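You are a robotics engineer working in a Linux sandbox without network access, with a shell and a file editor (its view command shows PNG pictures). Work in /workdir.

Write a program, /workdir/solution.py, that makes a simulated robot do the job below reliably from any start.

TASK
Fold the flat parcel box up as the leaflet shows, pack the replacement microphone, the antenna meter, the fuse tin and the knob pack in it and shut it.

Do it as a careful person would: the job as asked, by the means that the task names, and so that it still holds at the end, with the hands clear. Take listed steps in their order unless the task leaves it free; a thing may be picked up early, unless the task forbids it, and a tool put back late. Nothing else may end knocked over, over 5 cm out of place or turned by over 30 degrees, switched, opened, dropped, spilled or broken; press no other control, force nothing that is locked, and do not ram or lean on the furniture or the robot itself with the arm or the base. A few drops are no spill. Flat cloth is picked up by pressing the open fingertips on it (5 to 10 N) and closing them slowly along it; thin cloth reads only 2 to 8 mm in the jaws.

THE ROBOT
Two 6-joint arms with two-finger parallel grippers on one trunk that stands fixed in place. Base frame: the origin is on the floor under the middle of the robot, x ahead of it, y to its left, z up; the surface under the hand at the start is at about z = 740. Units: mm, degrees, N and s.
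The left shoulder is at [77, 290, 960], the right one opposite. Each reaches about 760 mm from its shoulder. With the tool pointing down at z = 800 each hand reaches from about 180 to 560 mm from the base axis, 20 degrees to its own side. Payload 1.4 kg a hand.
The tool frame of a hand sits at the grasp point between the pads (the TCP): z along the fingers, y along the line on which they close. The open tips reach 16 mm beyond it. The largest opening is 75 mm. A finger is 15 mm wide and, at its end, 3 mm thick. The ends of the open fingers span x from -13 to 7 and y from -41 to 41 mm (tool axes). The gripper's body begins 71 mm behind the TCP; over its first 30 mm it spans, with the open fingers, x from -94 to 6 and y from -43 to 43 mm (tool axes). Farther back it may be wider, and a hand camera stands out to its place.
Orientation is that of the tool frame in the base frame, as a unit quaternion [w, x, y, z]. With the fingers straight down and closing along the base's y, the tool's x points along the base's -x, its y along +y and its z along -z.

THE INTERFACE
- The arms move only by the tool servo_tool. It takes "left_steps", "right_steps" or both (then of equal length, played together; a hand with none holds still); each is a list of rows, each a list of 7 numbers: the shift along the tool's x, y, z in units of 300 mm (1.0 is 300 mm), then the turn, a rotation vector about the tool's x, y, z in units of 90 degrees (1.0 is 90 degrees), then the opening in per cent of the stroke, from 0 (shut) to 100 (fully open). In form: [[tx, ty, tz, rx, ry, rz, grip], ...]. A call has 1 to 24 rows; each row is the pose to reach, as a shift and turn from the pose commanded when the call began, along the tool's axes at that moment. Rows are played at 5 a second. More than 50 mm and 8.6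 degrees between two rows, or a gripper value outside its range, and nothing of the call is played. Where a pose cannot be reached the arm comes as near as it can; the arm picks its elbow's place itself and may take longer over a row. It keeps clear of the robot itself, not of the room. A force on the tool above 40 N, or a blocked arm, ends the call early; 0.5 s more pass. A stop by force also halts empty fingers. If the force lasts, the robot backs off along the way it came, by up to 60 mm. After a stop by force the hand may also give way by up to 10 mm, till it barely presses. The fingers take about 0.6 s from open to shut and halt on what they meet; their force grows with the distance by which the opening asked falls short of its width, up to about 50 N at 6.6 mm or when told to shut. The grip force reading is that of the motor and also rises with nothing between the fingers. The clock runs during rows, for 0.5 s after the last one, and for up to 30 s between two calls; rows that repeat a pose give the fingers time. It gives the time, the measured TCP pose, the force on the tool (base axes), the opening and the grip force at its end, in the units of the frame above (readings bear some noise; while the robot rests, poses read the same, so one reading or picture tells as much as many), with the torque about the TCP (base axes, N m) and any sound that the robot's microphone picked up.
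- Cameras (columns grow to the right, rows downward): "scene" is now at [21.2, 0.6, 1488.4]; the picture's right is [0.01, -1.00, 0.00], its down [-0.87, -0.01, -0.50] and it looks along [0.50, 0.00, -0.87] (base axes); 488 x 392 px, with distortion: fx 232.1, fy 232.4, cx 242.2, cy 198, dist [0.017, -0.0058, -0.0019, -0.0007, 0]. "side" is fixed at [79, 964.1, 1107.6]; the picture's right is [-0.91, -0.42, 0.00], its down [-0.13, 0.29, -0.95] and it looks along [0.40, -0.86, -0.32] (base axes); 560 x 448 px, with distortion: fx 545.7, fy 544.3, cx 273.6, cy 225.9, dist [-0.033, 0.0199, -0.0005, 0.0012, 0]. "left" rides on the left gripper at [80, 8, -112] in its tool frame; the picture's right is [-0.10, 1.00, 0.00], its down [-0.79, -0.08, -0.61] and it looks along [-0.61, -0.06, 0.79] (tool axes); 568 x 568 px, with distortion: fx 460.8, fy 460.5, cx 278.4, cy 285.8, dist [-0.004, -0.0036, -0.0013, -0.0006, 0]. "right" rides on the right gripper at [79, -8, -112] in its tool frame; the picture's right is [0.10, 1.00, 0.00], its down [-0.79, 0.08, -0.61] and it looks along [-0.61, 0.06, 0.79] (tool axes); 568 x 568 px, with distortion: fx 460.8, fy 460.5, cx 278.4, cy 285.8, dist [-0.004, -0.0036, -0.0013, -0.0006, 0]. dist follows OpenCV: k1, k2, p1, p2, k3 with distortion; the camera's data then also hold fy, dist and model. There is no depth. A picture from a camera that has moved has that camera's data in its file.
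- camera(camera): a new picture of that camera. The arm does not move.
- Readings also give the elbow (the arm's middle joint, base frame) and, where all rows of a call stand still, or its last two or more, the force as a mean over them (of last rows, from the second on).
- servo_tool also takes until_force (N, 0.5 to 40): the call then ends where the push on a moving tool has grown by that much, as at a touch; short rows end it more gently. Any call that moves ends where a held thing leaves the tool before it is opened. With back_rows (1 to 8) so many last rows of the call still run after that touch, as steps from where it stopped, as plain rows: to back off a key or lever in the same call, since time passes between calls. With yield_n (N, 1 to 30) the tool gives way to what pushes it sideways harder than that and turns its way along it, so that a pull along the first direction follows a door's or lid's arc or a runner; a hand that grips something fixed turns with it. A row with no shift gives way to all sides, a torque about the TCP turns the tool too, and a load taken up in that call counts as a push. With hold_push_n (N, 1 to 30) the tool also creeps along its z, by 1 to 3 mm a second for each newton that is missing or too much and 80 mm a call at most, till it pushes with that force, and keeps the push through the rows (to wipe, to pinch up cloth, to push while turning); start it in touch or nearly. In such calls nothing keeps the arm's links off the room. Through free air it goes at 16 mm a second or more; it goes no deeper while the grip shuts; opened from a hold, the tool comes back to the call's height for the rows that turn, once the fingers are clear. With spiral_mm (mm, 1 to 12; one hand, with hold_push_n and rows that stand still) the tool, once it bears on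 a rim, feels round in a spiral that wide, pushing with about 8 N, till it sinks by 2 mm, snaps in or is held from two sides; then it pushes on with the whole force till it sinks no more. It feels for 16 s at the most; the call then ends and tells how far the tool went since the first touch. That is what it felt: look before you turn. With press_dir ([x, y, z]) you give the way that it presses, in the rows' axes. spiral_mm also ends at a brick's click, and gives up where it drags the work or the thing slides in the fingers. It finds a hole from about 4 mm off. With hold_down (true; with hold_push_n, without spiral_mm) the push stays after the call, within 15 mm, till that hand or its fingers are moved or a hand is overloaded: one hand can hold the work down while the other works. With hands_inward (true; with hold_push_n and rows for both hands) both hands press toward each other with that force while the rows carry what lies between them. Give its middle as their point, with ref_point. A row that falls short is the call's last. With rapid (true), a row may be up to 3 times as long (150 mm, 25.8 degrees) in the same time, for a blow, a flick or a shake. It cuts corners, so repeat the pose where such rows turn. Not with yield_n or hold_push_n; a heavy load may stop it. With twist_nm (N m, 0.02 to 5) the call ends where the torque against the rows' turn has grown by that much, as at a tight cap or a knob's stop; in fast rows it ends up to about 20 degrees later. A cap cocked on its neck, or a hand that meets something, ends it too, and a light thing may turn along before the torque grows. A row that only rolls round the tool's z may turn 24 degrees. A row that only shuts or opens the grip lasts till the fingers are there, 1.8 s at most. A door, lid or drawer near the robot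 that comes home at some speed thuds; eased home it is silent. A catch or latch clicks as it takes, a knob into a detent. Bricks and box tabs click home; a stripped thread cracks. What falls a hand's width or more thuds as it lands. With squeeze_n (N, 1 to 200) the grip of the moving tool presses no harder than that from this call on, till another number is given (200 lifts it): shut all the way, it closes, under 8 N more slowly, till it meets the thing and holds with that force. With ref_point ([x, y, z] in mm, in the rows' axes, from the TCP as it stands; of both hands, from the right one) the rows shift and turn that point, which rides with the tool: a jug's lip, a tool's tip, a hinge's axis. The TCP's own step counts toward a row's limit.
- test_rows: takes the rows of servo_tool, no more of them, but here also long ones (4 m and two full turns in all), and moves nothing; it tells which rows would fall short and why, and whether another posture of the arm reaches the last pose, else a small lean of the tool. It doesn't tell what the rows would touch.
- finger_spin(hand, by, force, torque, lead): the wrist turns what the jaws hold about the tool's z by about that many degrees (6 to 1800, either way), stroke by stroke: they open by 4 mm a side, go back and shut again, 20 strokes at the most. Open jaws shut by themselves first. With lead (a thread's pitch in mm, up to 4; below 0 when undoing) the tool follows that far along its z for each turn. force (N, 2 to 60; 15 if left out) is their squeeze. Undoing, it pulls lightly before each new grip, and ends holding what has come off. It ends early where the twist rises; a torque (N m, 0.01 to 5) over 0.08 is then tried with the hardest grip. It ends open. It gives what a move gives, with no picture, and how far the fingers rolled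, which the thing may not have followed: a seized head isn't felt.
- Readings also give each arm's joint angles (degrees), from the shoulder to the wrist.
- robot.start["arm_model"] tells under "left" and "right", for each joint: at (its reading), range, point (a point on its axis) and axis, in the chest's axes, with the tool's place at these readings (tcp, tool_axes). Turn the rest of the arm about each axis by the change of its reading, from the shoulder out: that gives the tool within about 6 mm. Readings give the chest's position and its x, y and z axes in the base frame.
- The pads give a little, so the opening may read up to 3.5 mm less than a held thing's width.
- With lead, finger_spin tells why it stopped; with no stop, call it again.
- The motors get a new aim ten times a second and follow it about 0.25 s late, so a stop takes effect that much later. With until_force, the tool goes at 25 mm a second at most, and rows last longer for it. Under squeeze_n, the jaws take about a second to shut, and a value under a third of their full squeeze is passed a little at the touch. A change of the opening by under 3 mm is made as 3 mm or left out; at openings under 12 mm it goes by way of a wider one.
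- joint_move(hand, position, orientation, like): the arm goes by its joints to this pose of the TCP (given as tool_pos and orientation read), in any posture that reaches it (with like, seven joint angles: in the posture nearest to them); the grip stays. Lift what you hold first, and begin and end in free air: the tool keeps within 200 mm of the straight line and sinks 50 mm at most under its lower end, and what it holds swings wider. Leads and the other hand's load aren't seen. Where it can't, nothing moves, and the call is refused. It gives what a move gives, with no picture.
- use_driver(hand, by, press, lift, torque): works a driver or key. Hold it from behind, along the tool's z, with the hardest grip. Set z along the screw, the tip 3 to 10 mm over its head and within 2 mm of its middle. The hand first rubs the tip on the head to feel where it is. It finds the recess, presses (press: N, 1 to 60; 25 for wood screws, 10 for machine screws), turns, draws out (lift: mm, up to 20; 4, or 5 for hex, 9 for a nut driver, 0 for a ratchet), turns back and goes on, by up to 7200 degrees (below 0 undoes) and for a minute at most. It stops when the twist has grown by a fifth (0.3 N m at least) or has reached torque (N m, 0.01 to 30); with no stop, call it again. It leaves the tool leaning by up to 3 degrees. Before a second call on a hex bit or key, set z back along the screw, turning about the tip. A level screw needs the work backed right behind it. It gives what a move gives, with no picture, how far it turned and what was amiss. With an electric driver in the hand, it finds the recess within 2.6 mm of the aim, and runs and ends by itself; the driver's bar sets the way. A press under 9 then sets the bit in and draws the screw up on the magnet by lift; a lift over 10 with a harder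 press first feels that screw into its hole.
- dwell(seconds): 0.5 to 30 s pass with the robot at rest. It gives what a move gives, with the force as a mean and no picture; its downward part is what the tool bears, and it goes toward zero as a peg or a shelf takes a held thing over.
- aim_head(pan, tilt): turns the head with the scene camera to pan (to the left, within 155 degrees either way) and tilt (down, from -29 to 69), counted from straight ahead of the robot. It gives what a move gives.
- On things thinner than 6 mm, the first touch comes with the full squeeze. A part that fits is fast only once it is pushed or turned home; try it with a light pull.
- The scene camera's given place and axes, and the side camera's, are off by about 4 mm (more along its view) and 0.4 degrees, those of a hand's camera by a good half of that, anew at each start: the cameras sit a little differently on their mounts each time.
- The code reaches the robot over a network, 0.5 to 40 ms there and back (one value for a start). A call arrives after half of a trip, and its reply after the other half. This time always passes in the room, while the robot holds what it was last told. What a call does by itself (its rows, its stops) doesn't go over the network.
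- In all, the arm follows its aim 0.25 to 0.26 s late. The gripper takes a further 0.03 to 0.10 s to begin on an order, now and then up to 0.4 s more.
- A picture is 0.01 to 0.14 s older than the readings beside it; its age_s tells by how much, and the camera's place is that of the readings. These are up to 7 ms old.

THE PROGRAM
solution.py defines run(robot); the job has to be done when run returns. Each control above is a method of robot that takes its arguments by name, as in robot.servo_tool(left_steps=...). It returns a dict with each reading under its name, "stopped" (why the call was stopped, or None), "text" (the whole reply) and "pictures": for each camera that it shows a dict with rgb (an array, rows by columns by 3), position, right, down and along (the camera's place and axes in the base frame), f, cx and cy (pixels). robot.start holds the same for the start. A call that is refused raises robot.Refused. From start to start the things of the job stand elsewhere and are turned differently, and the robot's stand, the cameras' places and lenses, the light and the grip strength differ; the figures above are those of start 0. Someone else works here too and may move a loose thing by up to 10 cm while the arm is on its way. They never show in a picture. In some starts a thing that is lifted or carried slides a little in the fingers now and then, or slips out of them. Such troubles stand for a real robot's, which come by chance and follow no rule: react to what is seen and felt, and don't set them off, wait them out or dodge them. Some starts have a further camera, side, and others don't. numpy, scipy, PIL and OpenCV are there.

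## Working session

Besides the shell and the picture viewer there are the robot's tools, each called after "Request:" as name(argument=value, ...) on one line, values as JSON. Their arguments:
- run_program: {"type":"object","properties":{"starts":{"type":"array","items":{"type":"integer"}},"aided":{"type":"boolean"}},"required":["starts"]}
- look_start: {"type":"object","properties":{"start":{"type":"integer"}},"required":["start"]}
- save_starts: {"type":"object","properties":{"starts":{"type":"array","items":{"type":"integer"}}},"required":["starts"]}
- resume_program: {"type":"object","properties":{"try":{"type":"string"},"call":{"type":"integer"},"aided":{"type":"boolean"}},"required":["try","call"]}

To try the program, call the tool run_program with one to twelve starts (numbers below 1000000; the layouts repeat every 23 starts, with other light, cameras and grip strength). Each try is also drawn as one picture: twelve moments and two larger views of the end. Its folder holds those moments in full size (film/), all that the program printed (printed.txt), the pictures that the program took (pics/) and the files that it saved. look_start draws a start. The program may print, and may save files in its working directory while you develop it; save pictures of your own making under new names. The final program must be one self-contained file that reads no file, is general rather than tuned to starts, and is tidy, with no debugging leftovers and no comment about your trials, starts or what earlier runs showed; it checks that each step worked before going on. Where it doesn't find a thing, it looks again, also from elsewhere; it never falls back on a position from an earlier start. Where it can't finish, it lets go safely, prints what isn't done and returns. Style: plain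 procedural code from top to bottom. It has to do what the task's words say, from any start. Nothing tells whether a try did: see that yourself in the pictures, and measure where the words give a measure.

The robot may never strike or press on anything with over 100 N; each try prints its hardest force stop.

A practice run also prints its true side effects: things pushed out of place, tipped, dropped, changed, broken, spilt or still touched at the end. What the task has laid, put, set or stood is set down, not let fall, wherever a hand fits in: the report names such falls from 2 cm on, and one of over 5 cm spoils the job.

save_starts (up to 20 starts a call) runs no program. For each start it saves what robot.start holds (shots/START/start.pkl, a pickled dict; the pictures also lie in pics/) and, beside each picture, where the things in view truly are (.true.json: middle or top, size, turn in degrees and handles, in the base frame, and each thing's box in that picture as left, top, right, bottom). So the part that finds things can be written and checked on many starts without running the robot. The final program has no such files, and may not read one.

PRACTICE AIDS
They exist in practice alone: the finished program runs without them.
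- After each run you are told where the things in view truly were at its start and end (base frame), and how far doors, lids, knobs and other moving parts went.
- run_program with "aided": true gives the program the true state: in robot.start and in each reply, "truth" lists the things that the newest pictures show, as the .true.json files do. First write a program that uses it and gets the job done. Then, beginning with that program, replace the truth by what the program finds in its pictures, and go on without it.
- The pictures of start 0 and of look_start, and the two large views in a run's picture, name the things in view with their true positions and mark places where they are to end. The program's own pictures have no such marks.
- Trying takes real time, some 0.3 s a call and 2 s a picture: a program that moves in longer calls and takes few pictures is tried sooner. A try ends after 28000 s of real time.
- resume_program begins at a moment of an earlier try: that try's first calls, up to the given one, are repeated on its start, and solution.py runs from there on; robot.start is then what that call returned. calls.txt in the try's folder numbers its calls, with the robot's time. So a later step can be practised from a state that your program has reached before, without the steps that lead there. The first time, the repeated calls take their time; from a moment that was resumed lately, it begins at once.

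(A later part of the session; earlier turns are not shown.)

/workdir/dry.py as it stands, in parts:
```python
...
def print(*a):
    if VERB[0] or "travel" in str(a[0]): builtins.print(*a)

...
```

```bash
cd /workdir; python - <<'P'
import glob,re
import numpy as np
rows=[]
for d in sorted(glob.glob('runs/0[56]*_start*')):
    try: t=open(d+'/log.txt').read()
    except: continue
    parts=re.split(r'MARK (\w+) call',t); P=dict(zip(parts[1::2],parts[2::2]))
    s=P.get('fold_sides','')
    L=s.split('\n'); out=[]
    for i,l in enumerate(L):
        if 'waited' in l:
            m=re.search(r'(LS|RS)=(\d+)',l); f=re.search(r'waited ([\d.]+)',l)
            nxt=[x for x in L[i+1:i+4] if 'look' in x and re.search(r' (NS|FS) ',x)]
            a=re.search(r' (NS|FS) (\d+)/?(\d*)',nxt[-1] if False else nxt[0]) if nxt else None
            out.append('%s f%s -> %s'%(m.group(0) if m else '?',f.group(1) if f else '?',a.group(0) if a else None))
    if out: print(d[5:],out,'BLOCK' if 'blocked' in s else '', 'blocked elsewhere' if t.count('blocked')>s.count('blocked') else '')
P
```

```text
053_start0 ['LS=142 f10.5 ->  NS 86/84', 'RS=143 f10.5 ->  FS 85/85']  
053_start1 ['LS=144 f10.5 ->  NS 87/86', 'RS=144 f10.5 ->  FS 85/85']  
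053_start12 ['RS=143 f10.5 ->  FS 85/85', 'LS=142 f10.5 ->  NS 86/84']  
053_start14 ['LS=144 f10.5 ->  NS 88/86', 'RS=144 f10.5 ->  FS 85/85']  
053_start16 ['LS=142 f10.5 ->  NS 86/85', 'RS=143 f10.5 ->  FS 85/85']  
053_start18 ['LS=144 f10.5 ->  NS 88/85', 'RS=145 f10.5 ->  FS 86/86']  
053_start19 ['RS=143 f10.5 ->  FS 84/85', 'LS=144 f10.5 ->  NS 87/86']  
053_start2 ['LS=144 f10.5 ->  NS 88/86', 'RS=145 f10.5 ->  FS 86/86']  
053_start3 ['LS=144 f10.5 ->  NS 88/86', 'RS=144 f10.5 ->  FS 84/86']  
053_start5 ['LS=144 f10.5 ->  NS 87/85', 'RS=144 f10.5 ->  FS 84/85']  
060_start0 ['LS=142 f10.5 ->  NS 86/84', 'RS=144 f10.5 ->  FS 85/86']  
060_start1 ['LS=143 f10.5 ->  NS 87/85', 'RS=143 f10.5 ->  FS 85/85']  
060_start14 ['LS=142 f10.5 ->  NS 86/84', 'RS=144 f10.5 ->  FS 86/86']  
060_start16 ['LS=143 f10.5 ->  NS 86/85', 'RS=144 f10.5 ->  FS 85/86']  
060_start18 ['LS=144 f10.5 ->  NS 88/85', 'RS=143 f10.5 ->  FS 83/85']  
060_start2 ['LS=143 f10.5 ->  NS 89/85', 'RS=144 f10.5 ->  FS 85/85']  
060_start21 ['LS=142 f10.5 ->  NS 86/85', 'RS=144 f10.5 ->  FS 86/86']  
060_start3 ['LS=144 f10.5 ->  NS 87/86', 'RS=144 f10.5 ->  FS 84/85']  
060_start4 ['LS=144 f10.5 ->  NS 88/86', 'RS=144 f10.5 ->  FS 86/86']  
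060_start5 ['LS=143 f10.5 ->  NS 87/85', 'RS=146 f10.5 ->  FS 84/86']  
060_start6 ['RS=145 f10.5 ->  FS 86/86', 'LS=143 f10.5 ->  NS 87/85']  
060_start7 ['LS=143 f10.5 ->  NS 87/85', 'RS=145 f10.5 ->  FS 85/86']  
061_start10 ['LS=144 f10.5 ->  NS 88/86', 'RS=144 f10.5 ->  FS 84/86']  
061_start11 ['RS=143 f10.5 ->  FS 85/85', 'LS=144 f10.5 ->  NS 87/86']  
061_start12 ['RS=143 f10.5 ->  FS 85/85', 'LS=142 f10.5 ->  NS 86/85']  
061_start13 ['LS=144 f10.5 ->  NS 88/85', 'RS=144 f10.5 ->  FS 85/85']  
061_start14 ['LS=145 f10.5 ->  NS 88/86', 'RS=144 f10.5 ->  FS 86/86'] BLOCK 
061_start15 ['LS=143 f10.5 ->  NS 88/85', 'RS=144 f10.5 ->  FS 86/85'] BLOCK blocked elsewhere
061_start17 ['LS=142 f10.5 ->  NS 86/85', 'RS=144 f10.5 ->  FS 85/86']  
061_start19 ['RS=143 f10.5 ->  FS 84/85', 'LS=142 f10.5 ->  NS 86/85']  
061_start20 ['LS=144 f10.5 ->  NS 87/86', 'RS=144 f10.5 ->  FS 86/85'] BLOCK 
061_start22 ['LS=144 f10.5 ->  NS 87/85', 'RS=144 f10.5 ->  FS 86/85']  
061_start8 ['LS=143 f10.5 ->  NS 88/85', 'RS=145 f10.5 ->  FS 86/86']  
061_start9 ['LS=144 f10.5 ->  NS 90/85', 'RS=145 f10.5 ->  FS 85/86']  
064_start31 ['LS=143 f10.5 ->  NS 88/85', 'RS=143 f10.5 ->  FS 83/85']  
064_start32 ['LS=142 f10.5 ->  NS 86/84', 'RS=143 f10.5 ->  FS 85/85']  
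064_start33 ['LS=144 f10.5 ->  NS 88/86', 'RS=143 f10.5 ->  FS 85/85']  
064_start34 ['RS=144 f10.5 ->  FS 86/85', 'LS=143 f10.5 ->  NS 88/85']  
064_start36 ['LS=144 f10.5 ->  NS 87/86', 'RS=143 f10.5 ->  FS 85/85']  
064_start37 ['LS=144 f10.5 ->  NS 88/86', 'RS=143 f10.5 ->  FS 85/85']  
064_start38 ['LS=144 f10.5 ->  NS 88/86', 'RS=143 f10.5 ->  FS 83/85']  
064_start40 ['LS=143 f10.5 ->  NS 87/85', 'RS=145 f10.5 ->  FS 85/86']  
064_start41 ['LS=143 f10.5 ->  NS 87/85', 'RS=144 f10.5 ->  FS 86/85']  
064_start42 ['RS=142 f10.5 ->  FS 84/84', 'LS=142 f10.5 ->  NS 86/84']  
064_start43 ['LS=144 f10.5 ->  NS 88/85', 'RS=145 f10.5 ->  FS 83/86']  
064_start44 ['LS=143 f10.5 ->  NS 87/85', 'RS=144 f10.5 ->  FS 85/85']  
066_start31 ['LS=143 f10.5 ->  NS 88/85', 'RS=143 f10.5 ->  FS 85/85']  
066_start43 ['LS=144 f10.5 ->  NS 88/85', 'RS=147 f10.5 ->  FS 87/87']  
066_start45 ['LS=144 f10.5 ->  NS 88/86', 'RS=143 f10.5 ->  FS 85/85']  
066_start47 ['LS=144 f10.5 ->  NS 88/86', 'RS=145 f10.5 ->  FS 85/86']  
066_start48 ['LS=143 f10.5 ->  NS 87/85', 'RS=146 f10.5 ->  FS 87/86']  
066_start49 ['LS=144 f10.5 ->  NS 89/86', 'RS=143 f10.5 ->  FS 84/85']  
066_start50 ['LS=144 f10.5 ->  NS 88/86', 'RS=144 f10.5 ->  FS 86/86']  
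066_start51 ['LS=144 f10.5 ->  NS 89/86', 'RS=145 f10.5 ->  FS 84/86']  
066_start52 ['RS=144 f10.5 ->  FS 86/85', 'LS=143 f10.5 ->  NS 86/85']  
066_start53 ['LS=144 f10.5 ->  NS 87/85', 'RS=144 f10.5 ->  FS 85/85']  
066_start62 ['LS=143 f10.5 ->  NS 86/85', 'RS=143 f10.5 ->  FS 85/85']  
066_start69 ['LS=143 f10.5 ->  NS 87/85', 'RS=125 f10.5 ->  FS 81/81'] BLOCK 
```

```bash
cd /workdir; python - <<'P'
import glob,re
import numpy as np
rows=[]
for d in sorted(glob.glob('runs/06*_start*')):
    try: t=open(d+'/log.txt').read()
    except: continue
    parts=re.split(r'MARK (\w+) call',t); P=dict(zip(parts[1::2],parts[2::2]))
    for l in P.get('fold_sides','').split('\n'):
        if 'waited' in l:
            u,v,z=map(float,re.search(r' l \[([^\]]*)\]',l).group(1).split()); e=np.sign(u)
            rows.append((e,np.degrees(np.arctan2(z+2,e*(u-96.5*e))),int(re.search(r'(LS|RS)=(\d+)',l).group(2))))
r=np.array(rows)
for e in (-1,1): print(e,np.sort(r[r[:,0]==e,1]).round(0))
P
grep -h "blocked" runs/06[0-9]_start*/log.txt | cut -c1-120; grep -B2 -A2 "blocked" runs/061_start15/log.txt | cut -c1-200
```

```text
-1 [137. 137. 138. 138. 138. 139. 140. 140. 140. 140. 140. 140. 140. 140.
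 140. 140. 140. 140. 140. 141. 141. 141. 141. 141. 141. 141. 141. 141.
 141. 141. 141. 141. 141. 141. 142. 142. 142. 142. 142. 142. 142. 142.
 142. 142. 142. 142. 142. 143.]
1 [123. 147. 147. 147. 147. 148. 148. 148. 148. 148. 148. 148. 149. 149.
 149. 149. 149. 149. 149. 149. 150. 150. 150. 150. 150. 150. 150. 150.
 150. 150. 151. 151. 151. 151. 151. 151. 152. 152. 152. 152. 152. 152.
 152. 152. 152. 152. 152. 152.]
  NOTE 369 stopped in row 20 (left hand): the arm was blocked; the commanded pose is now the measured one []
  NOTE 404 stopped in row 20 (left hand): the arm was blocked (hand on something outside); the commanded pose is now the
  NOTE 292 stopped in row 20 (left hand): the arm was blocked (hand on something outside); the commanded pose is now the
  NOTE 696 stopped in row 10 (left hand): the arm was blocked (arm near the other arm); the commanded pose is now the me
  NOTE 269 stopped in row 20 (left hand): the arm was blocked (hand on something outside); the commanded pose is now the
  NOTE 348 stopped in row 2 (left hand): the arm was blocked (hand on something outside); the commanded pose is now the 
[289] press l [90.4 42.6 -2.2] e [-1.1  2.6 -2. ] r [ 0.8  0.  -0. ] f [  0.   0. -16.] op 74.0 0.1 LBE=-2? LFE=-1 LS=85 box [405, 177, 741] -1 0 
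[291] sq l [100.7  42.4  -2.9] e [ 4.   2.4 -2.5] r [ 1.  -1.1 -0.2] f [  0.   0. -16.] op 56.5 11.4 RS=0 box [405, 177, 741] -1 0 
  NOTE 292 stopped in row 20 (left hand): the arm was blocked (hand on something outside); the commanded pose is now the measured one []
[295] roll 44 l [99.2 41.9  7.7] e [2.3 0.6 2.3] r [-0.4 -0.5  0.3] f [0. 0. 0.] op 52.5 7.2 RS=47 box [405, 177, 741] -1 0 ROOM 32
   look 302 left moved [0.5 0.1 0.1] share 0.76 n 95 err [-1.3  2.5 -0.1] FS 18/18 u1.8 s0.7
--
   look 695 left moved [-4.5  6.2  1. ] share 0.19 n 55 err [ 8.2 32.6 74.8] NW 88/90 u38.2 s0.0 back 35/41 u2.5 s0.1 lid 32/26 u2.6 s0.1
   look 695 left moved [ 2.9 15.   8.9] share 0.47 n 80 err [15.6 41.4 82.7] NW 90/90 u37.3 s0.3 back 56/41 u3.0 s0.2 lid 37/26 u3.2 s0.2
  NOTE 696 stopped in row 10 (left hand): the arm was blocked (arm near the other arm); the commanded pose is now the measured one []
   look 702 left moved [-3.7  5.9  0.1] share 0.33 n 15 err [ 9.1 32.2 74. ] NW 89/90 u38.3 s0.5 back 60/41 u5.6 s0.3 lid 41/22 u6.5 s0.3
   look 702 left moved [-2.2 -7.   3.2] share 0.36 n 22 err [10.6 19.3 77. ] NW 89/90 u38.3 s0.0 back 60/41 u3.5 s0.3 lid 43/22 u5.3 s0.3
```

```bash
cd /workdir; cat src/f_lid.py
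```

```text
# ---------------------------------------------------------------- the lid

STATIONS = {'lid': (402, 77, 8), 'wings': (405, 70, 27), 'flap': (405, 110, -3), 'shut': (393, 66, 5),
            'aside': (380, 150, 0)}
LID_GRIP = ([-15, 319, 0], [.34, -.94, 0], -X)      # on the flat blank: the place, the fingers' way, the camera's side
FLAP_GRIP = ([-22, 319, 0], [.5, -.866, 0], -X)


def wall_pose():
    return front_pose(-75.8, 42, 0)


def carry_box(station):
    """Slide the box by its front wall to a station and press it onto the table there."""
    hand = 'right'
    park('left')
    if ARM[hand]['force'].any():
        move(hand, (where(hand), None), rows=3)
    else:
        grab(hand, wall_pose, 45, {}, 9, 40)
    before, stops = S['box'].copy(), []
    slip = where(hand) - wall_pose()[0]
    load = {name: in_box(pose) for name, pose in S['items'].items() if floor_under(pose)}
    for share in np.linspace(0, 1, 9)[1:]:
        S['box'] = before + (STATIONS[station] - before) * share
        p, R = wall_pose()
        stops.append((p + slip, R))
    move(hand, *stops, step=12, angle=3)
    S['items'].update({name: from_box(*spot) for name, spot in load.items()})
    settle(hand, within=2)
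    move(hand, (None, None), force=(0, 0, -12), rows=5)
    st(hand, 'carried')


def put_box(station):
    carry_box(station)
    let_go('right', 36, 60)


def lid_ranges(by):
    return {**about('back', by), **about('lid', by)}


def take(name, grip, gap, ranges, **angles):
    grab('left', lambda: on_panel(name, *grip, **angles), gap, ranges, back=60)
    S['fold'].update(angles)


def bend(name, grip, angles, force=(0, 0, 0)):
    """Move the panel in the left hand's fingers so that the creases come to these angles."""
    start = {key: S['fold'][key] for key in angles}
    count = int(max(abs(angles[key] - start[key]) for key in angles) / 5) + 1
    stops = [on_panel(name, *grip, **{key: start[key] + (angles[key] - start[key]) * i / count for key in angles})
             for i in range(1, count + 1)]
    move('left', *stops, step=14, force=force)
    S['fold'].update(angles)


def raise_lid():
    """Lift the lid by its flap, crease the back wall and then the lid."""
    hand = 'left'
    for _ in range(4):
        if S['fold']['back'] < 10:
            pinch_up('flap', (-10, 288.3, 0), (0, 1, 0), (-1, 0, 0), 53, 27, back=12)
            take('flap', LID_GRIP, 46, about('flap', 12), flap=max(46, S['fold']['flap']))
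            bend('flap', LID_GRIP, dict(back=20, flap=35, lid=3))
        else:
            take('flap', LID_GRIP, 60, {**lid_ranges(10), **about('flap', 15)})
        for back, lid, flap in (45, 6, 22), (70, 9, 10), (90, 14, 0):
            bend('flap', LID_GRIP, dict(back=back, flap=flap, lid=lid), 2 * rot(way(1, 0, 0), back) @ way(0, 1, 0))
        move(hand, (None, None), force=way(0, -1.2, 2), rest=2)
        call('dwell', seconds=4)
        st(hand, 'back set')
        ARM[hand]['force'] = way(0, -.5, -6)
        for back, lid, flap in (82, 22, 3), (76, 27, 6), (66, 36, 8), (56, 46, 10), (48, 54, 10), (44, 58, 10):
            S['fold'].update(back=back, lid=lid, flap=flap)
            steer(hand, on_panel('flap', *LID_GRIP), most=14, step=5, rows=3)
            st(hand, 'lid')
        for _ in range(6):
            short = -steer(hand, on_panel('flap', *LID_GRIP), most=17, step=5, rows=3)[2]
            st(hand, 'lid')
            if short < 1.5:
                break
        call('dwell', seconds=4)
        bend('flap', LID_GRIP, dict(back=45, lid=28, flap=15))
        let_go(hand)
        inspect(hand, {'back': (-3, 70), 'lid': (0, 60), 'flap': (-10, 50)})
        if S['fold']['back'] > 30 and S['fold']['lid'] > 14:
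            return
    raise GiveUp('the lid does not stay up')


def fold_wing(e):
    """Fold a wing far over the lid. The hand brushes the flap back flat as it does so."""
    hand, name = 'left', ENDS[e] + ' wing'
    grip = ([e * 133, 247, 0], -Y, -e * X)
    for most in (156, 158, 160, 160):
        now = int(S['fold'][name])
        first = max(range(now, now + 40, 2), key=lambda a: min(4, room_at(hand, *on_panel(name, *grip, **{name: a}))))
        take(name, grip, 66, lid_ranges(8), **{name: first})
        for back, lid, angle in (50, 24, max(80, first)), (55, 26, 130), (58, 28, most):
            bend(name, grip, {'back': back, 'lid': lid, name: angle})
        call('dwell', seconds=4)
        st(hand, 'wing')
        held = opening(hand) > 1.2
        bend(name, grip, {'back': 45, 'lid': 22, name: springs_to(most)})
        let_go(hand)
        S['fold']['flap'] = -3
        (look if held else inspect)(hand, {name: (0, 115), **lid_ranges(8)})
        if held and S['fold'][name] > 58:
            S['fold'].update({'back': 44, 'lid': 23, name: 88})
            return
    raise GiveUp('the %s does not stay in' % name)


def fold_flap():
    hand = 'left'
    for _ in range(3):
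        take('flap', FLAP_GRIP, 66, {**lid_ranges(8), **about('flap', 20)})
        bend('flap', FLAP_GRIP, dict(back=20, flap=max(50, S['fold']['flap']), lid=24))
        bend('flap', FLAP_GRIP, dict(back=13, flap=104, lid=24), way(0, 3, 1))
        call('dwell', seconds=4)
        st(hand, 'flap')
        bend('flap', FLAP_GRIP, dict(back=30, lid=30, flap=58))
        let_go(hand)
        inspect(hand, {**lid_ranges(16), 'flap': (0, 80)})
        if S['fold']['flap'] > 40:
            return
    raise GiveUp('the flap does not stay in')


def fold_lid():
    carry_box('lid')
    raise_lid()
    carry_box('wings')
    for e in ENDS:
        fold_wing(e)
    carry_box('flap')
    fold_flap()
    put_box('shut')


def lid_pose(back, lid, s, aside=0.):
    """The left hand's pose with its shut fingertips on the outside of the lid, s from its crease."""
    p = on_panel('lid', [0, 140.2 + s, -3.5 - aside], -Y, -X, back=back, lid=lid)[0]
    lean = np.interp(back + lid, (50, 100, 180), (70, 45, 35))
    return p, rot(way(0, 1, 0), -28) @ tilted(way(-1, 0, 0), way(0, 1, 0), lean)


def flap_pose(lid, flap, aside=0.):
    """The right hand's pose with the side of its shut fingers at the flap's edge."""
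    edge = on_panel('flap', [0, 341.3, 0], -Y, -X, back=90, lid=lid, flap=flap)[0]
    return edge + way(0, -5 - aside, -12), front_pose(0, 0, 6)[1]


def push_lid(back, lid, s, **how):
    """Push the lid, s from its crease, to these angles. Tells whether it gave way."""
    miss = np.linalg.norm(steer('left', lid_pose(back, lid, s), **how))
    st('left', 'push %d %d' % (back, lid))
    return miss < 13


def bring_lid_over(back, lid):
    """With the right hand as a stop for the box, push the lid half over. Tells whether its wings went in."""
    move('right', approach('right', lambda: front_pose(-92, 50, 40, 0), 40, 0, {}), step=10)
    settle('right', within=2)
    move('right', front_pose(-82.5, 50, 40, 0), step=3)
    st('right', 'stop')
    p, R = lid_pose(back, lid, 25, 8)
    travel('left', p - 45 * R[:, 2], R, 0)
    move('left', (p, R), step=10)
    settle('left', within=2)
    raised = min(lid + 9, 58)
    return (all(push_lid(*angles, 25, step=8) for angles in np.linspace((back, lid), (90, raised), 6)) and
            all(push_lid(90, *stop, step=6) for stop in zip(np.linspace(raised, 58, 6), (28, 40, 55, 70, 85, 95))))


def tuck_flap():
    """The right hand guides the flap in behind the front wall as the left one presses the lid down."""
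    hand = 'right'
    S['fold'].update(back=90, lid=58)
    move(hand, front_pose(-125, 60, 40, 0), flap_pose(58, S['fold']['flap'], 35), step=12)
    settle(hand, within=3)
    look(hand, {**about('lid', 12), **about('flap', 20)}, 3)
    flap = S['fold']['flap']
    move(hand, flap_pose(58, flap, 8), step=12)
    for angle in np.linspace(flap, 106, 7):
        steer(hand, flap_pose(58, angle), step=4)
    st(hand, 'flap')
    for lid in 62, 66, 70, 74:
        push_lid(90, lid, 95, step=4)
        steer(hand, front_pose(-66, 77, 6, 0), step=4)
    move(hand, front_pose(-120, 82, 15, 0), step=8)
    if not all(push_lid(90, lid, 100, most=12, step=4) for lid in (80, 85, 88, 90, 90)):
        return False
    call('dwell', seconds=4)
    S['fold'].update(lid=90, flap=90)
    return True


def spread_sides():
    """Tilt the side walls outward a little, in case one leans in and stands in the way of a wing."""
    hand = 'right'
    for e in ENDS:
        def pose(outward=0.):
            p, R = side_pose(e, (-1, -25), aside=0)
            foot, tilt = place(96.5 * e, -25, 0), rot(way(0, e, 0), outward)
            return foot + tilt @ (p - foot), tilt @ rot(way(1, 0, 0), 22 + 10 * e) @ R

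        grab(hand, pose, 30, {}, squeeze=30)
        move(hand, (None, None), force=-14 * Z, rows=4)
        move(hand, pose(3.5), force=way(3 * e, 0, -14), rows=5, rest=6)
        st(hand, 'spread')
        let_go(hand, 24, 60)


def shut_lid():
    ranges = {'back': (10, 92), 'lid': (10, 95)}
    for _ in range(4):
        back, lid = S['fold']['back'], S['fold']['lid']
        wings_in = bring_lid_over(back, lid)
        down = wings_in and tuck_flap()
        if down:
            lift_off('left')
        else:
            move('left', (where('left'), None), rows=3)
            move('right', front_pose(-130, 75, 30, 0), step=10)
            move('left', lid_pose(90, min(lid + 9, 58), 28, 10), lid_pose(back, lid, 25, 10), step=10)
            let_go('left', 0, 45)
            S['fold'].update(back=45, lid=lid + 20 * wings_in, flap=65)
        for hand in SIDE:
            park(hand)
        if not look('scene', ranges, 8):
            find_box()
            inspect('left', ranges)
        print('   shut', down, S['fold']['back'], S['fold']['lid'])
        if S['fold']['back'] + S['fold']['lid'] > 168:
            return
        if not wings_in:
            spread_sides()
        put_box('shut')
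    raise GiveUp('the lid does not stay shut')
```

```bash
cd /workdir; cat src/g_items.py
```

```text
# ---------------------------------------------------------------- handling the things

PAD = np.array([-2., 0, 8])         # the point between the pads that holds a thing's middle
OVER = 82.                          # how high a thing is lifted to pass over the box's walls
SLOTS = {'antenna meter': (38, 30), 'fuse tin': (-51, 32), 'knob pack': (46, -25), 'microphone': (-41, -23)}
READY = {**dict.fromkeys(NAMES[1:], 90), 'back': 25, 'lid': 30, 'flap': 58}       # the box when it is packed
GRIPS = sorted(((side + twist, pitch, roll) for side in (0, 180) for twist in (0, -14, 14, -27, 27)
                for pitch in (0, 8, 16, 20, 24, 28, 34, 40, 45, -10, -20, -28) for roll in (0, -6, 6, -12, 12)),
               key=lambda grip: abs((grip[0] + 90) % 180 - 90) / 2 + abs(grip[1] - 8) / 4 + grip[2] ** 2 / 6)


def grip_pose(name, pose, spin, pitch, roll=0):
    """The fingertips' place and the tool's axes for holding a thing that lies at this pose."""
    R = rot(Z, pose[2] + spin) @ rot(X, roll) @ rot(Y, pitch) @ frame(-Z, X)
    height = max(ITEMS[name][0][2] / 2 + 2, 11 + 28 * np.sin(np.radians(abs(roll))))
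    return to_room((floor_under(pose) + height) * Z, pose) + R @ (TIP - PAD), R


def aloft(p, R, inside):
    """Where a held thing is carried: clear of the other things or, to go in or out of the box, of its walls."""
    return p + 45 * Z - inside * (OVER - 45) * R[:, 2] / -R[2, 2]


def workable(hand, name, pose, grip, gap, points, room):
    """Whether a hand gets to a thing at this pose with this grip, and away again."""
    p, R = grip_pose(name, pose, *grip)
    stops = (p, p + OVER * Z) if floor_under(pose) else (p, p - 65 * R[:, 2], aloft(p, R, False), aloft(p, R, True))
    return all(room_at(hand, at, R) > 4 for at in stops) and hand_room(p, R, gap, points) > room


def plan_move(name, goals, hands=('right', 'left'), askew=None):
    """A hand and its grip on a thing as it lies, and the first of the goals at which it can set it down."""
    pose, points, width = S['items'][name], obstacles(name), ITEMS[name][0][1]
    if askew is None:
        askew = 1 if goals and floor_under(goals[0]) and not floor_under(pose) else 4
    for hand in hands:
        tried = set()
        for spin, pitch, roll in GRIPS:
            if abs((spin + 90) % 180 - 90) / 14 + abs(roll) / 6 > askew:
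                continue
            gap = width + 9 if floor_under(pose) else 75 if spin % 180 or roll else width + 24
            if (spin // 90 in (1, 2), pitch) in tried or not workable(
                    hand, name, pose, (spin, pitch, roll), gap, points, -3 if floor_under(pose) else 3):
                continue
            tried.add((spin // 90 in (1, 2), pitch))
            for goal in goals:
                spare, room = (5, -3) if floor_under(goal) else (18, 6)
                if workable(hand, name, goal, (round(spin / 180) * 180, pitch), width + spare, points, room):
                    return hand, (spin, pitch, roll), gap, goal
    return None


def sight(hand, name, reach=35, picture=None):
    """Find a thing in a hand's picture, near where it is thought to be. It may be its like, or have tipped over."""
    picture, pose = picture or photo(hand), S['items'][name]
    skip = picture['hidden'].copy()
    for other in S['packed']:
        blot(picture, skip, corners_of(other, S['items'][other], -4))
    fit = lambda other, shape=None: fit_item(picture, other, pose, reach, skip, floor_under(pose), shape)
    names = [other for other in DARK if other not in S['packed']] if name in DARK and not floor_under(pose) else []
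    fits = {other: fit(other) for other in {name, *names}}
    best = max(fits, key=lambda other: fits[other][1] + .05 * (other == name))
    found, score = fits[best]
    least = .5 if name in DARK else .75
    sighted(name, best, found, score)
    for shape in postures(name) if score < 1.2 * least or ITEMS[name] != SHAPES[name] else []:
        at, match = fit(name, shape)
        print('   posture', shape[0], shape[2] is not None, at, round(match, 2))
        if match > max(least, score) + .1 * (shape != SHAPES[name]):
            best, found, score, ITEMS[name] = name, at, match, shape
    if score < least or any(np.linalg.norm((found - S['items'][other])[:2]) < 28 for other in S['packed']):
        return False
    S['items'][name], S['items'][best] = S['items'][best], found
    return best == name


def shift_item(name, goals):
    """Take a thing and set it down at one of the goals. Tells whether it is still known where it is."""
    hover, hands = None, ('right', 'left')
    for _ in range(5):
        choice = plan_move(name, goals, hands)
        if choice is None:
            return hover is not None
        hand, grip, gap, goal = choice
        p, R = grip_pose(name, S['items'][name], *grip)
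        if hover and hand == hands[0] and np.linalg.norm(p - hover[0]) < 14 and np.linalg.norm(turn_of(R @ hover[1].T)) < 16:
            break
        hover, hands = (p, R), (hand, *set(SIDE) - {hand})
        park(hands[1])
        travel(hand, p + OVER * Z if floor_under(S['items'][name]) else p - 65 * R[:, 2], R, gap)
        settle(hand, within=3)
        if not sight(hand, name):
            return False
    else:
        return True
    move(hand, (p + 60 * Z if floor_under(S['items'][name]) else p - 35 * R[:, 2], R), gap=gap, step=20)
    settle(hand, within=2)
    move(hand, (p, R), step=8, rest=1)
    st(hand, 'around %s %s' % (name, grip))
    held, width = np.linalg.norm((where(hand) - p) / [8, 8, 11]) < 1, ITEMS[name][0][1]
    if held:
        move(hand, (p - 28 * np.sin(np.radians(abs(grip[2]))) * Z, R), gap=0, squeeze=25, rows=2, rest=3)
        st(hand, 'took')
        held = width - 10 < opening(hand) < width + (3 if floor_under(goal) else 9) and carry_item(hand, name, grip, goal)
    if held:
        move(hand, (where(hand), None))
    move(hand, (None, None), gap=min(75, max(opening(hand), width - 4) + (9 if held and floor_under(goal) else 18)), rest=2)
    p, R = true_pose(hand, ARM[hand]['q'])
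    p = p + R @ TIP
    move(hand, (p + 30 * Z, R), step=8)
    move(hand, (p + OVER * Z if floor_under(goal) and held else p + 30 * Z - 45 * R[:, 2], R), step=20)
    move(hand, (None, None), gap=75)
    settle(hand, within=3)
    picture = photo(hand)
    found = sight(hand, name, 30, picture)
    if found and held and floor_under(goal):
        look(hand, picture=picture)
    return found


def carry_item(hand, name, grip, goal):
    """Lift a held thing, bring it to its goal and set it down. Tells whether it stayed in the fingers."""
    start, inside = S['items'][name], floor_under(goal) > 0
    kept = lambda: opening(hand) > ITEMS[name][0][1] - 10
    p, R = grip_pose(name, start, *grip)
    high = max(0, (where(hand) - grip_pose(name, start, *grip[:2])[0])[2] - 2)
    move(hand, (p + 10 * Z, R), step=5, rest=2)
    if kept():
        stops = [p + OVER * Z] if floor_under(start) else [aloft(p, R, False), aloft(p, R, inside)]
        move(hand, *[(stop, R) for stop in stops], step=15)
    if not kept():
        return False
    pose = lambda goal: grip_pose(name, goal, round(grip[0] / 180) * 180, grip[1])
    p, R = pose(goal)
    play({hand: sweep_joints(hand, nearest(hand, p + (OVER if inside else 45) * Z, R, TIP))})
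    settle(hand, within=2)
    st(hand, 'over')
    S['items'][name] = goal
    if not kept():
        return False
    if inside:
        slot, picture = in_box(goal), photo(hand)
        blot(picture, picture['hidden'], corners_of(name, goal, 8) + (where(hand) - p)[2] * Z)
        look(hand, picture=picture)
        S['items'][name] = from_box(*slot)
        p, R = pose(S['items'][name])
    move(hand, (p + (70 if inside else 32) * Z, R), step=15)
    settle(hand, within=1.5)
    move(hand, (p + (12 + high) * Z, R), step=10)
    move(hand, (p + (1 + high) * Z, R), step=3, rest=1)
    st(hand, 'down')
    return kept()


def way_room(name, pose):
    """How far a thing lies from where the box, and the fingers that fold it, will have to go."""
    stations = [S['box'] + (S['work'] - S['box']) * share for share in np.linspace(0, 1, 6)]
    shapes = [to_room(np.c_[BLANK, np.zeros(len(BLANK))], pose)[:, :2] for pose in stations] + [[(345, -56), (410, -56)]]
    hull = cv2.convexHull(np.vstack(shapes).astype(np.float32))
    corners = corners_of(name, pose)[:4, :2]
    rim = np.vstack([np.linspace(a, b, 4, endpoint=False) for a, b in zip(corners, np.roll(corners, 1, 0))])
    return -max(cv2.pointPolygonTest(hull, tuple(point), True) for point in rim)


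def lies_free(name, pose, others, room):
    """Whether a thing at this pose would lie on the table with this much room to the others."""
    on_table = (corners_of(name, pose)[:, :2] > np.subtract(S['table'], 4)).all()
    return on_table and others.query(top_of(name, pose)[:, :2])[0].min() > room


def reach_to(pose):
    """How far a place is from the right shoulder."""
    return np.hypot(pose[0] - 60, pose[1] + 300)


def slots(name):
    return [from_box(*SLOTS[name], flip) for flip in (0, 180)]


def packable(name, pose):
    """Whether a thing at this pose could be packed with a square grip, once the box stands folded."""
    now = {key: S[key] for key in ('box', 'fold', 'items')}
    S.update(box=np.array(STATIONS['shut'], float), fold=READY, items={name: pose})
    choice = plan_move(name, slots(name), ('right',), 0)
    S.update(now)
    return choice is not None


def free_spots(name):
    """Poses on the table at which a thing may wait: out of the way, apart from the others and easier to pack from."""
    (near, right), now = S['table'], S['items'][name]
    others = [top_of(other, pose) for other, pose in S['items'].items() if other != name]
    others = cKDTree(np.vstack(others + [leaflet_points()])[:, :2])
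    spots = []
    for x in np.arange(max(near + 35, 270), 640, 15):
        for y in np.arange(20, max(right + 25, -330), -12):
            reach = reach_to((x, y))
            for yaw in (0, 30, 60, 90, -30) if reach < 470 else (0, 30) if reach < 570 else (
                    (0, -20) if reach < min(630, reach_to(now) - 40) else ()):
                pose = np.array([x, y, yaw], float)
                if lies_free(name, pose, others, 16) and way_room(name, pose) > 20:
                    room = others.query(top_of(name, pose)[:, :2])[0].min()
                    cost = abs(reach - 400) / 12 + 50 * (reach >= 570) + abs(yaw) / 10 + np.hypot(*(pose - now)[:2]) / 25
                    spots.append((cost - min(room, 36) - min(x - near, y - right, 50) / 2, pose))
    spots = [pose for cost, pose in sorted(spots, key=lambda spot: spot[0])]
    spots = sorted(spots[:12] + spots[12::len(spots) // 30 + 1], key=lambda pose: not packable(name, pose))
    return [pose + [0, 0, flip] for pose in spots for flip in (0, 180)]


def drag_item(name):
    """Press the shut fingertips on a thing that cannot be taken where it lies and draw it to a better place."""
    hand, points = 'right', obstacles(name)
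    top = lambda: to_room(ITEMS[name][0][2] * Z, S['items'][name])
    others = cKDTree(points[points[:, 2] < TABLE + 70, :2])
    toward = unit(np.r_[np.subtract((440, -170), top()[:2]), 0])
    shifts = [length * rot(Z, angle) @ toward for length in (90, 50) for angle in (0, -25, 25, -50, 50, -75, 75)]
    shifts = [shift for shift in shifts if all(
        lies_free(name, S['items'][name] + share * shift, others, 8 * share) for share in (.3, .6, 1))]
    axes = [leaning(hand, top(), spin, pitch) for pitch in (15, 25, 35, 42, 50, 0, -15) for spin in (90, -90, 0)]
    axes = [R for R in axes for shift in shifts[:1] if all(
        room_at(hand, p, R) > 5 and hand_room(p, R, 0, points) > 4 for p in (top(), top() + 50 * Z, top() + shift))]
    if floor_under(S['items'][name]) or not axes:
        return False
    park('left')
    travel(hand, top() + 50 * Z, axes[0], 0)
    settle(hand, within=3)
    if sight(hand, name):
        move(hand, (top() + 14 * Z, None), step=15)
        settle(hand, within=2)
        p = touch_down(hand, top(), 5)
        st(hand, 'drag')
        move(hand, (p + shifts[0], None), step=5, force=2 * unit(shifts[0]) - 5 * Z)
        st(hand, 'dragged')
        lift_off(hand)
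        S['items'][name] = S['items'][name] + shifts[0]
    find_loose()
    return True


def find_in_box(name):
    S['items'][name] = S['box'].copy()
    pose = viewpoint('right', place(0, 0, 0), 0, 20, 0, 270)
    if pose and travel('right', *pose, 75) and sight('right', name, 75):
        return True
    del S['items'][name]
    return False


def find_tipped(name):
    for shape in postures(name)[::-1]:
        ITEMS[name] = shape
        if find_items([name]):
            return True
    return False


def find_loose():
    """Find the things that are not packed yet: on the table, else in the box, tipped over or behind the box."""
    names = [name for name in ITEMS if name not in S['packed']]
    find_items(names)
    for name in names:
        if name in S['items'] or find_in_box(name) or find_tipped(name):
            continue
        if S['fold']['front'] < 45 or abs(S['box'][1] - STATIONS['aside'][1]) < 30:
            raise GiveUp('the %s was not found' % name)
        put_box('aside')
        find_loose()
        move_aside(name)
        put_box('shut')


def move_aside(name, askew=4):
    """Take a thing to a free spot. Tells whether there was a way to try."""
    spots = free_spots(name)
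    if plan_move(name, spots, askew=askew) is None:
        return False
    if not shift_item(name, spots):
        find_loose()
    return True


def clear_table():
    """Move aside the things that lie where the box is to be folded, or where it would bar the way to them."""
    for attempt in range(14):
        find_loose()
        names = sorted(ITEMS, key=lambda name: S['items'][name][1])
        barring = [name for name in names if way_room(name, S['items'][name]) < 14]
        awkward = [name for name in names if name not in barring and attempt < 5 and not packable(name, S['items'][name])]
        if any(any([move_aside(name, askew) for name in barring + awkward]) for askew in (0, 1, 4)):
            continue
        if not barring:
            return
        if not any(drag_item(name) for name in barring):
            break
    raise GiveUp('there is no room to fold the box')


def lies_packed(name):
    """Whether a thing lies in the box, clear of where the lid's wings and flap will go."""
    corners = (corners_of(name, S['items'][name]) - place(0, 0, 0)) @ heading()
    return (np.abs(corners[:, 0]) < 89).all() and (np.abs(corners[:, 1] - 4) < 67).all()


def lies_neatly(name):
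    u, v, yaw = in_box(S['items'][name]) - [*SLOTS[name], 0]
    return max(abs(u), abs(v)) < 8 and abs((yaw + 90) % 180 - 90) < 12


def free_up(names):
    """Bring one of these things to a better place, with the box out of the way if need be."""
    if any(move_aside(name) for name in names):
        return True
    put_box('aside')
    moved = any(move_aside(name) for name in names) or any(drag_item(name) for name in names)
    put_box('shut')
    return moved


def pack():
    find_loose()
    tries = dict.fromkeys(SLOTS, 0)
    for _ in range(20):
        loose = sorted((name for name in SLOTS if name not in S['packed']), key=lambda name: -floor_under(S['items'][name]))
        if not loose:
            park('right')
            strays = spot_items(photo('scene'), list(ITEMS))
            if not strays:
                return
            S['items'].update(strays)
            S['packed'] -= set(strays)
            continue
        name = next((name for name in loose if plan_move(name, slots(name), ('right',))), None)
        if name is None:
            if not free_up(loose):
                break
        elif not shift_item(name, slots(name)):
            find_loose()
        for name in [name for name in loose if floor_under(S['items'][name])]:
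            tries[name] += 1
            if lies_packed(name) and (lies_neatly(name) or tries[name] > 2 or not plan_move(name, slots(name), ('right',))):
                S['packed'].add(name)
    raise GiveUp('not all the things could be packed')
```

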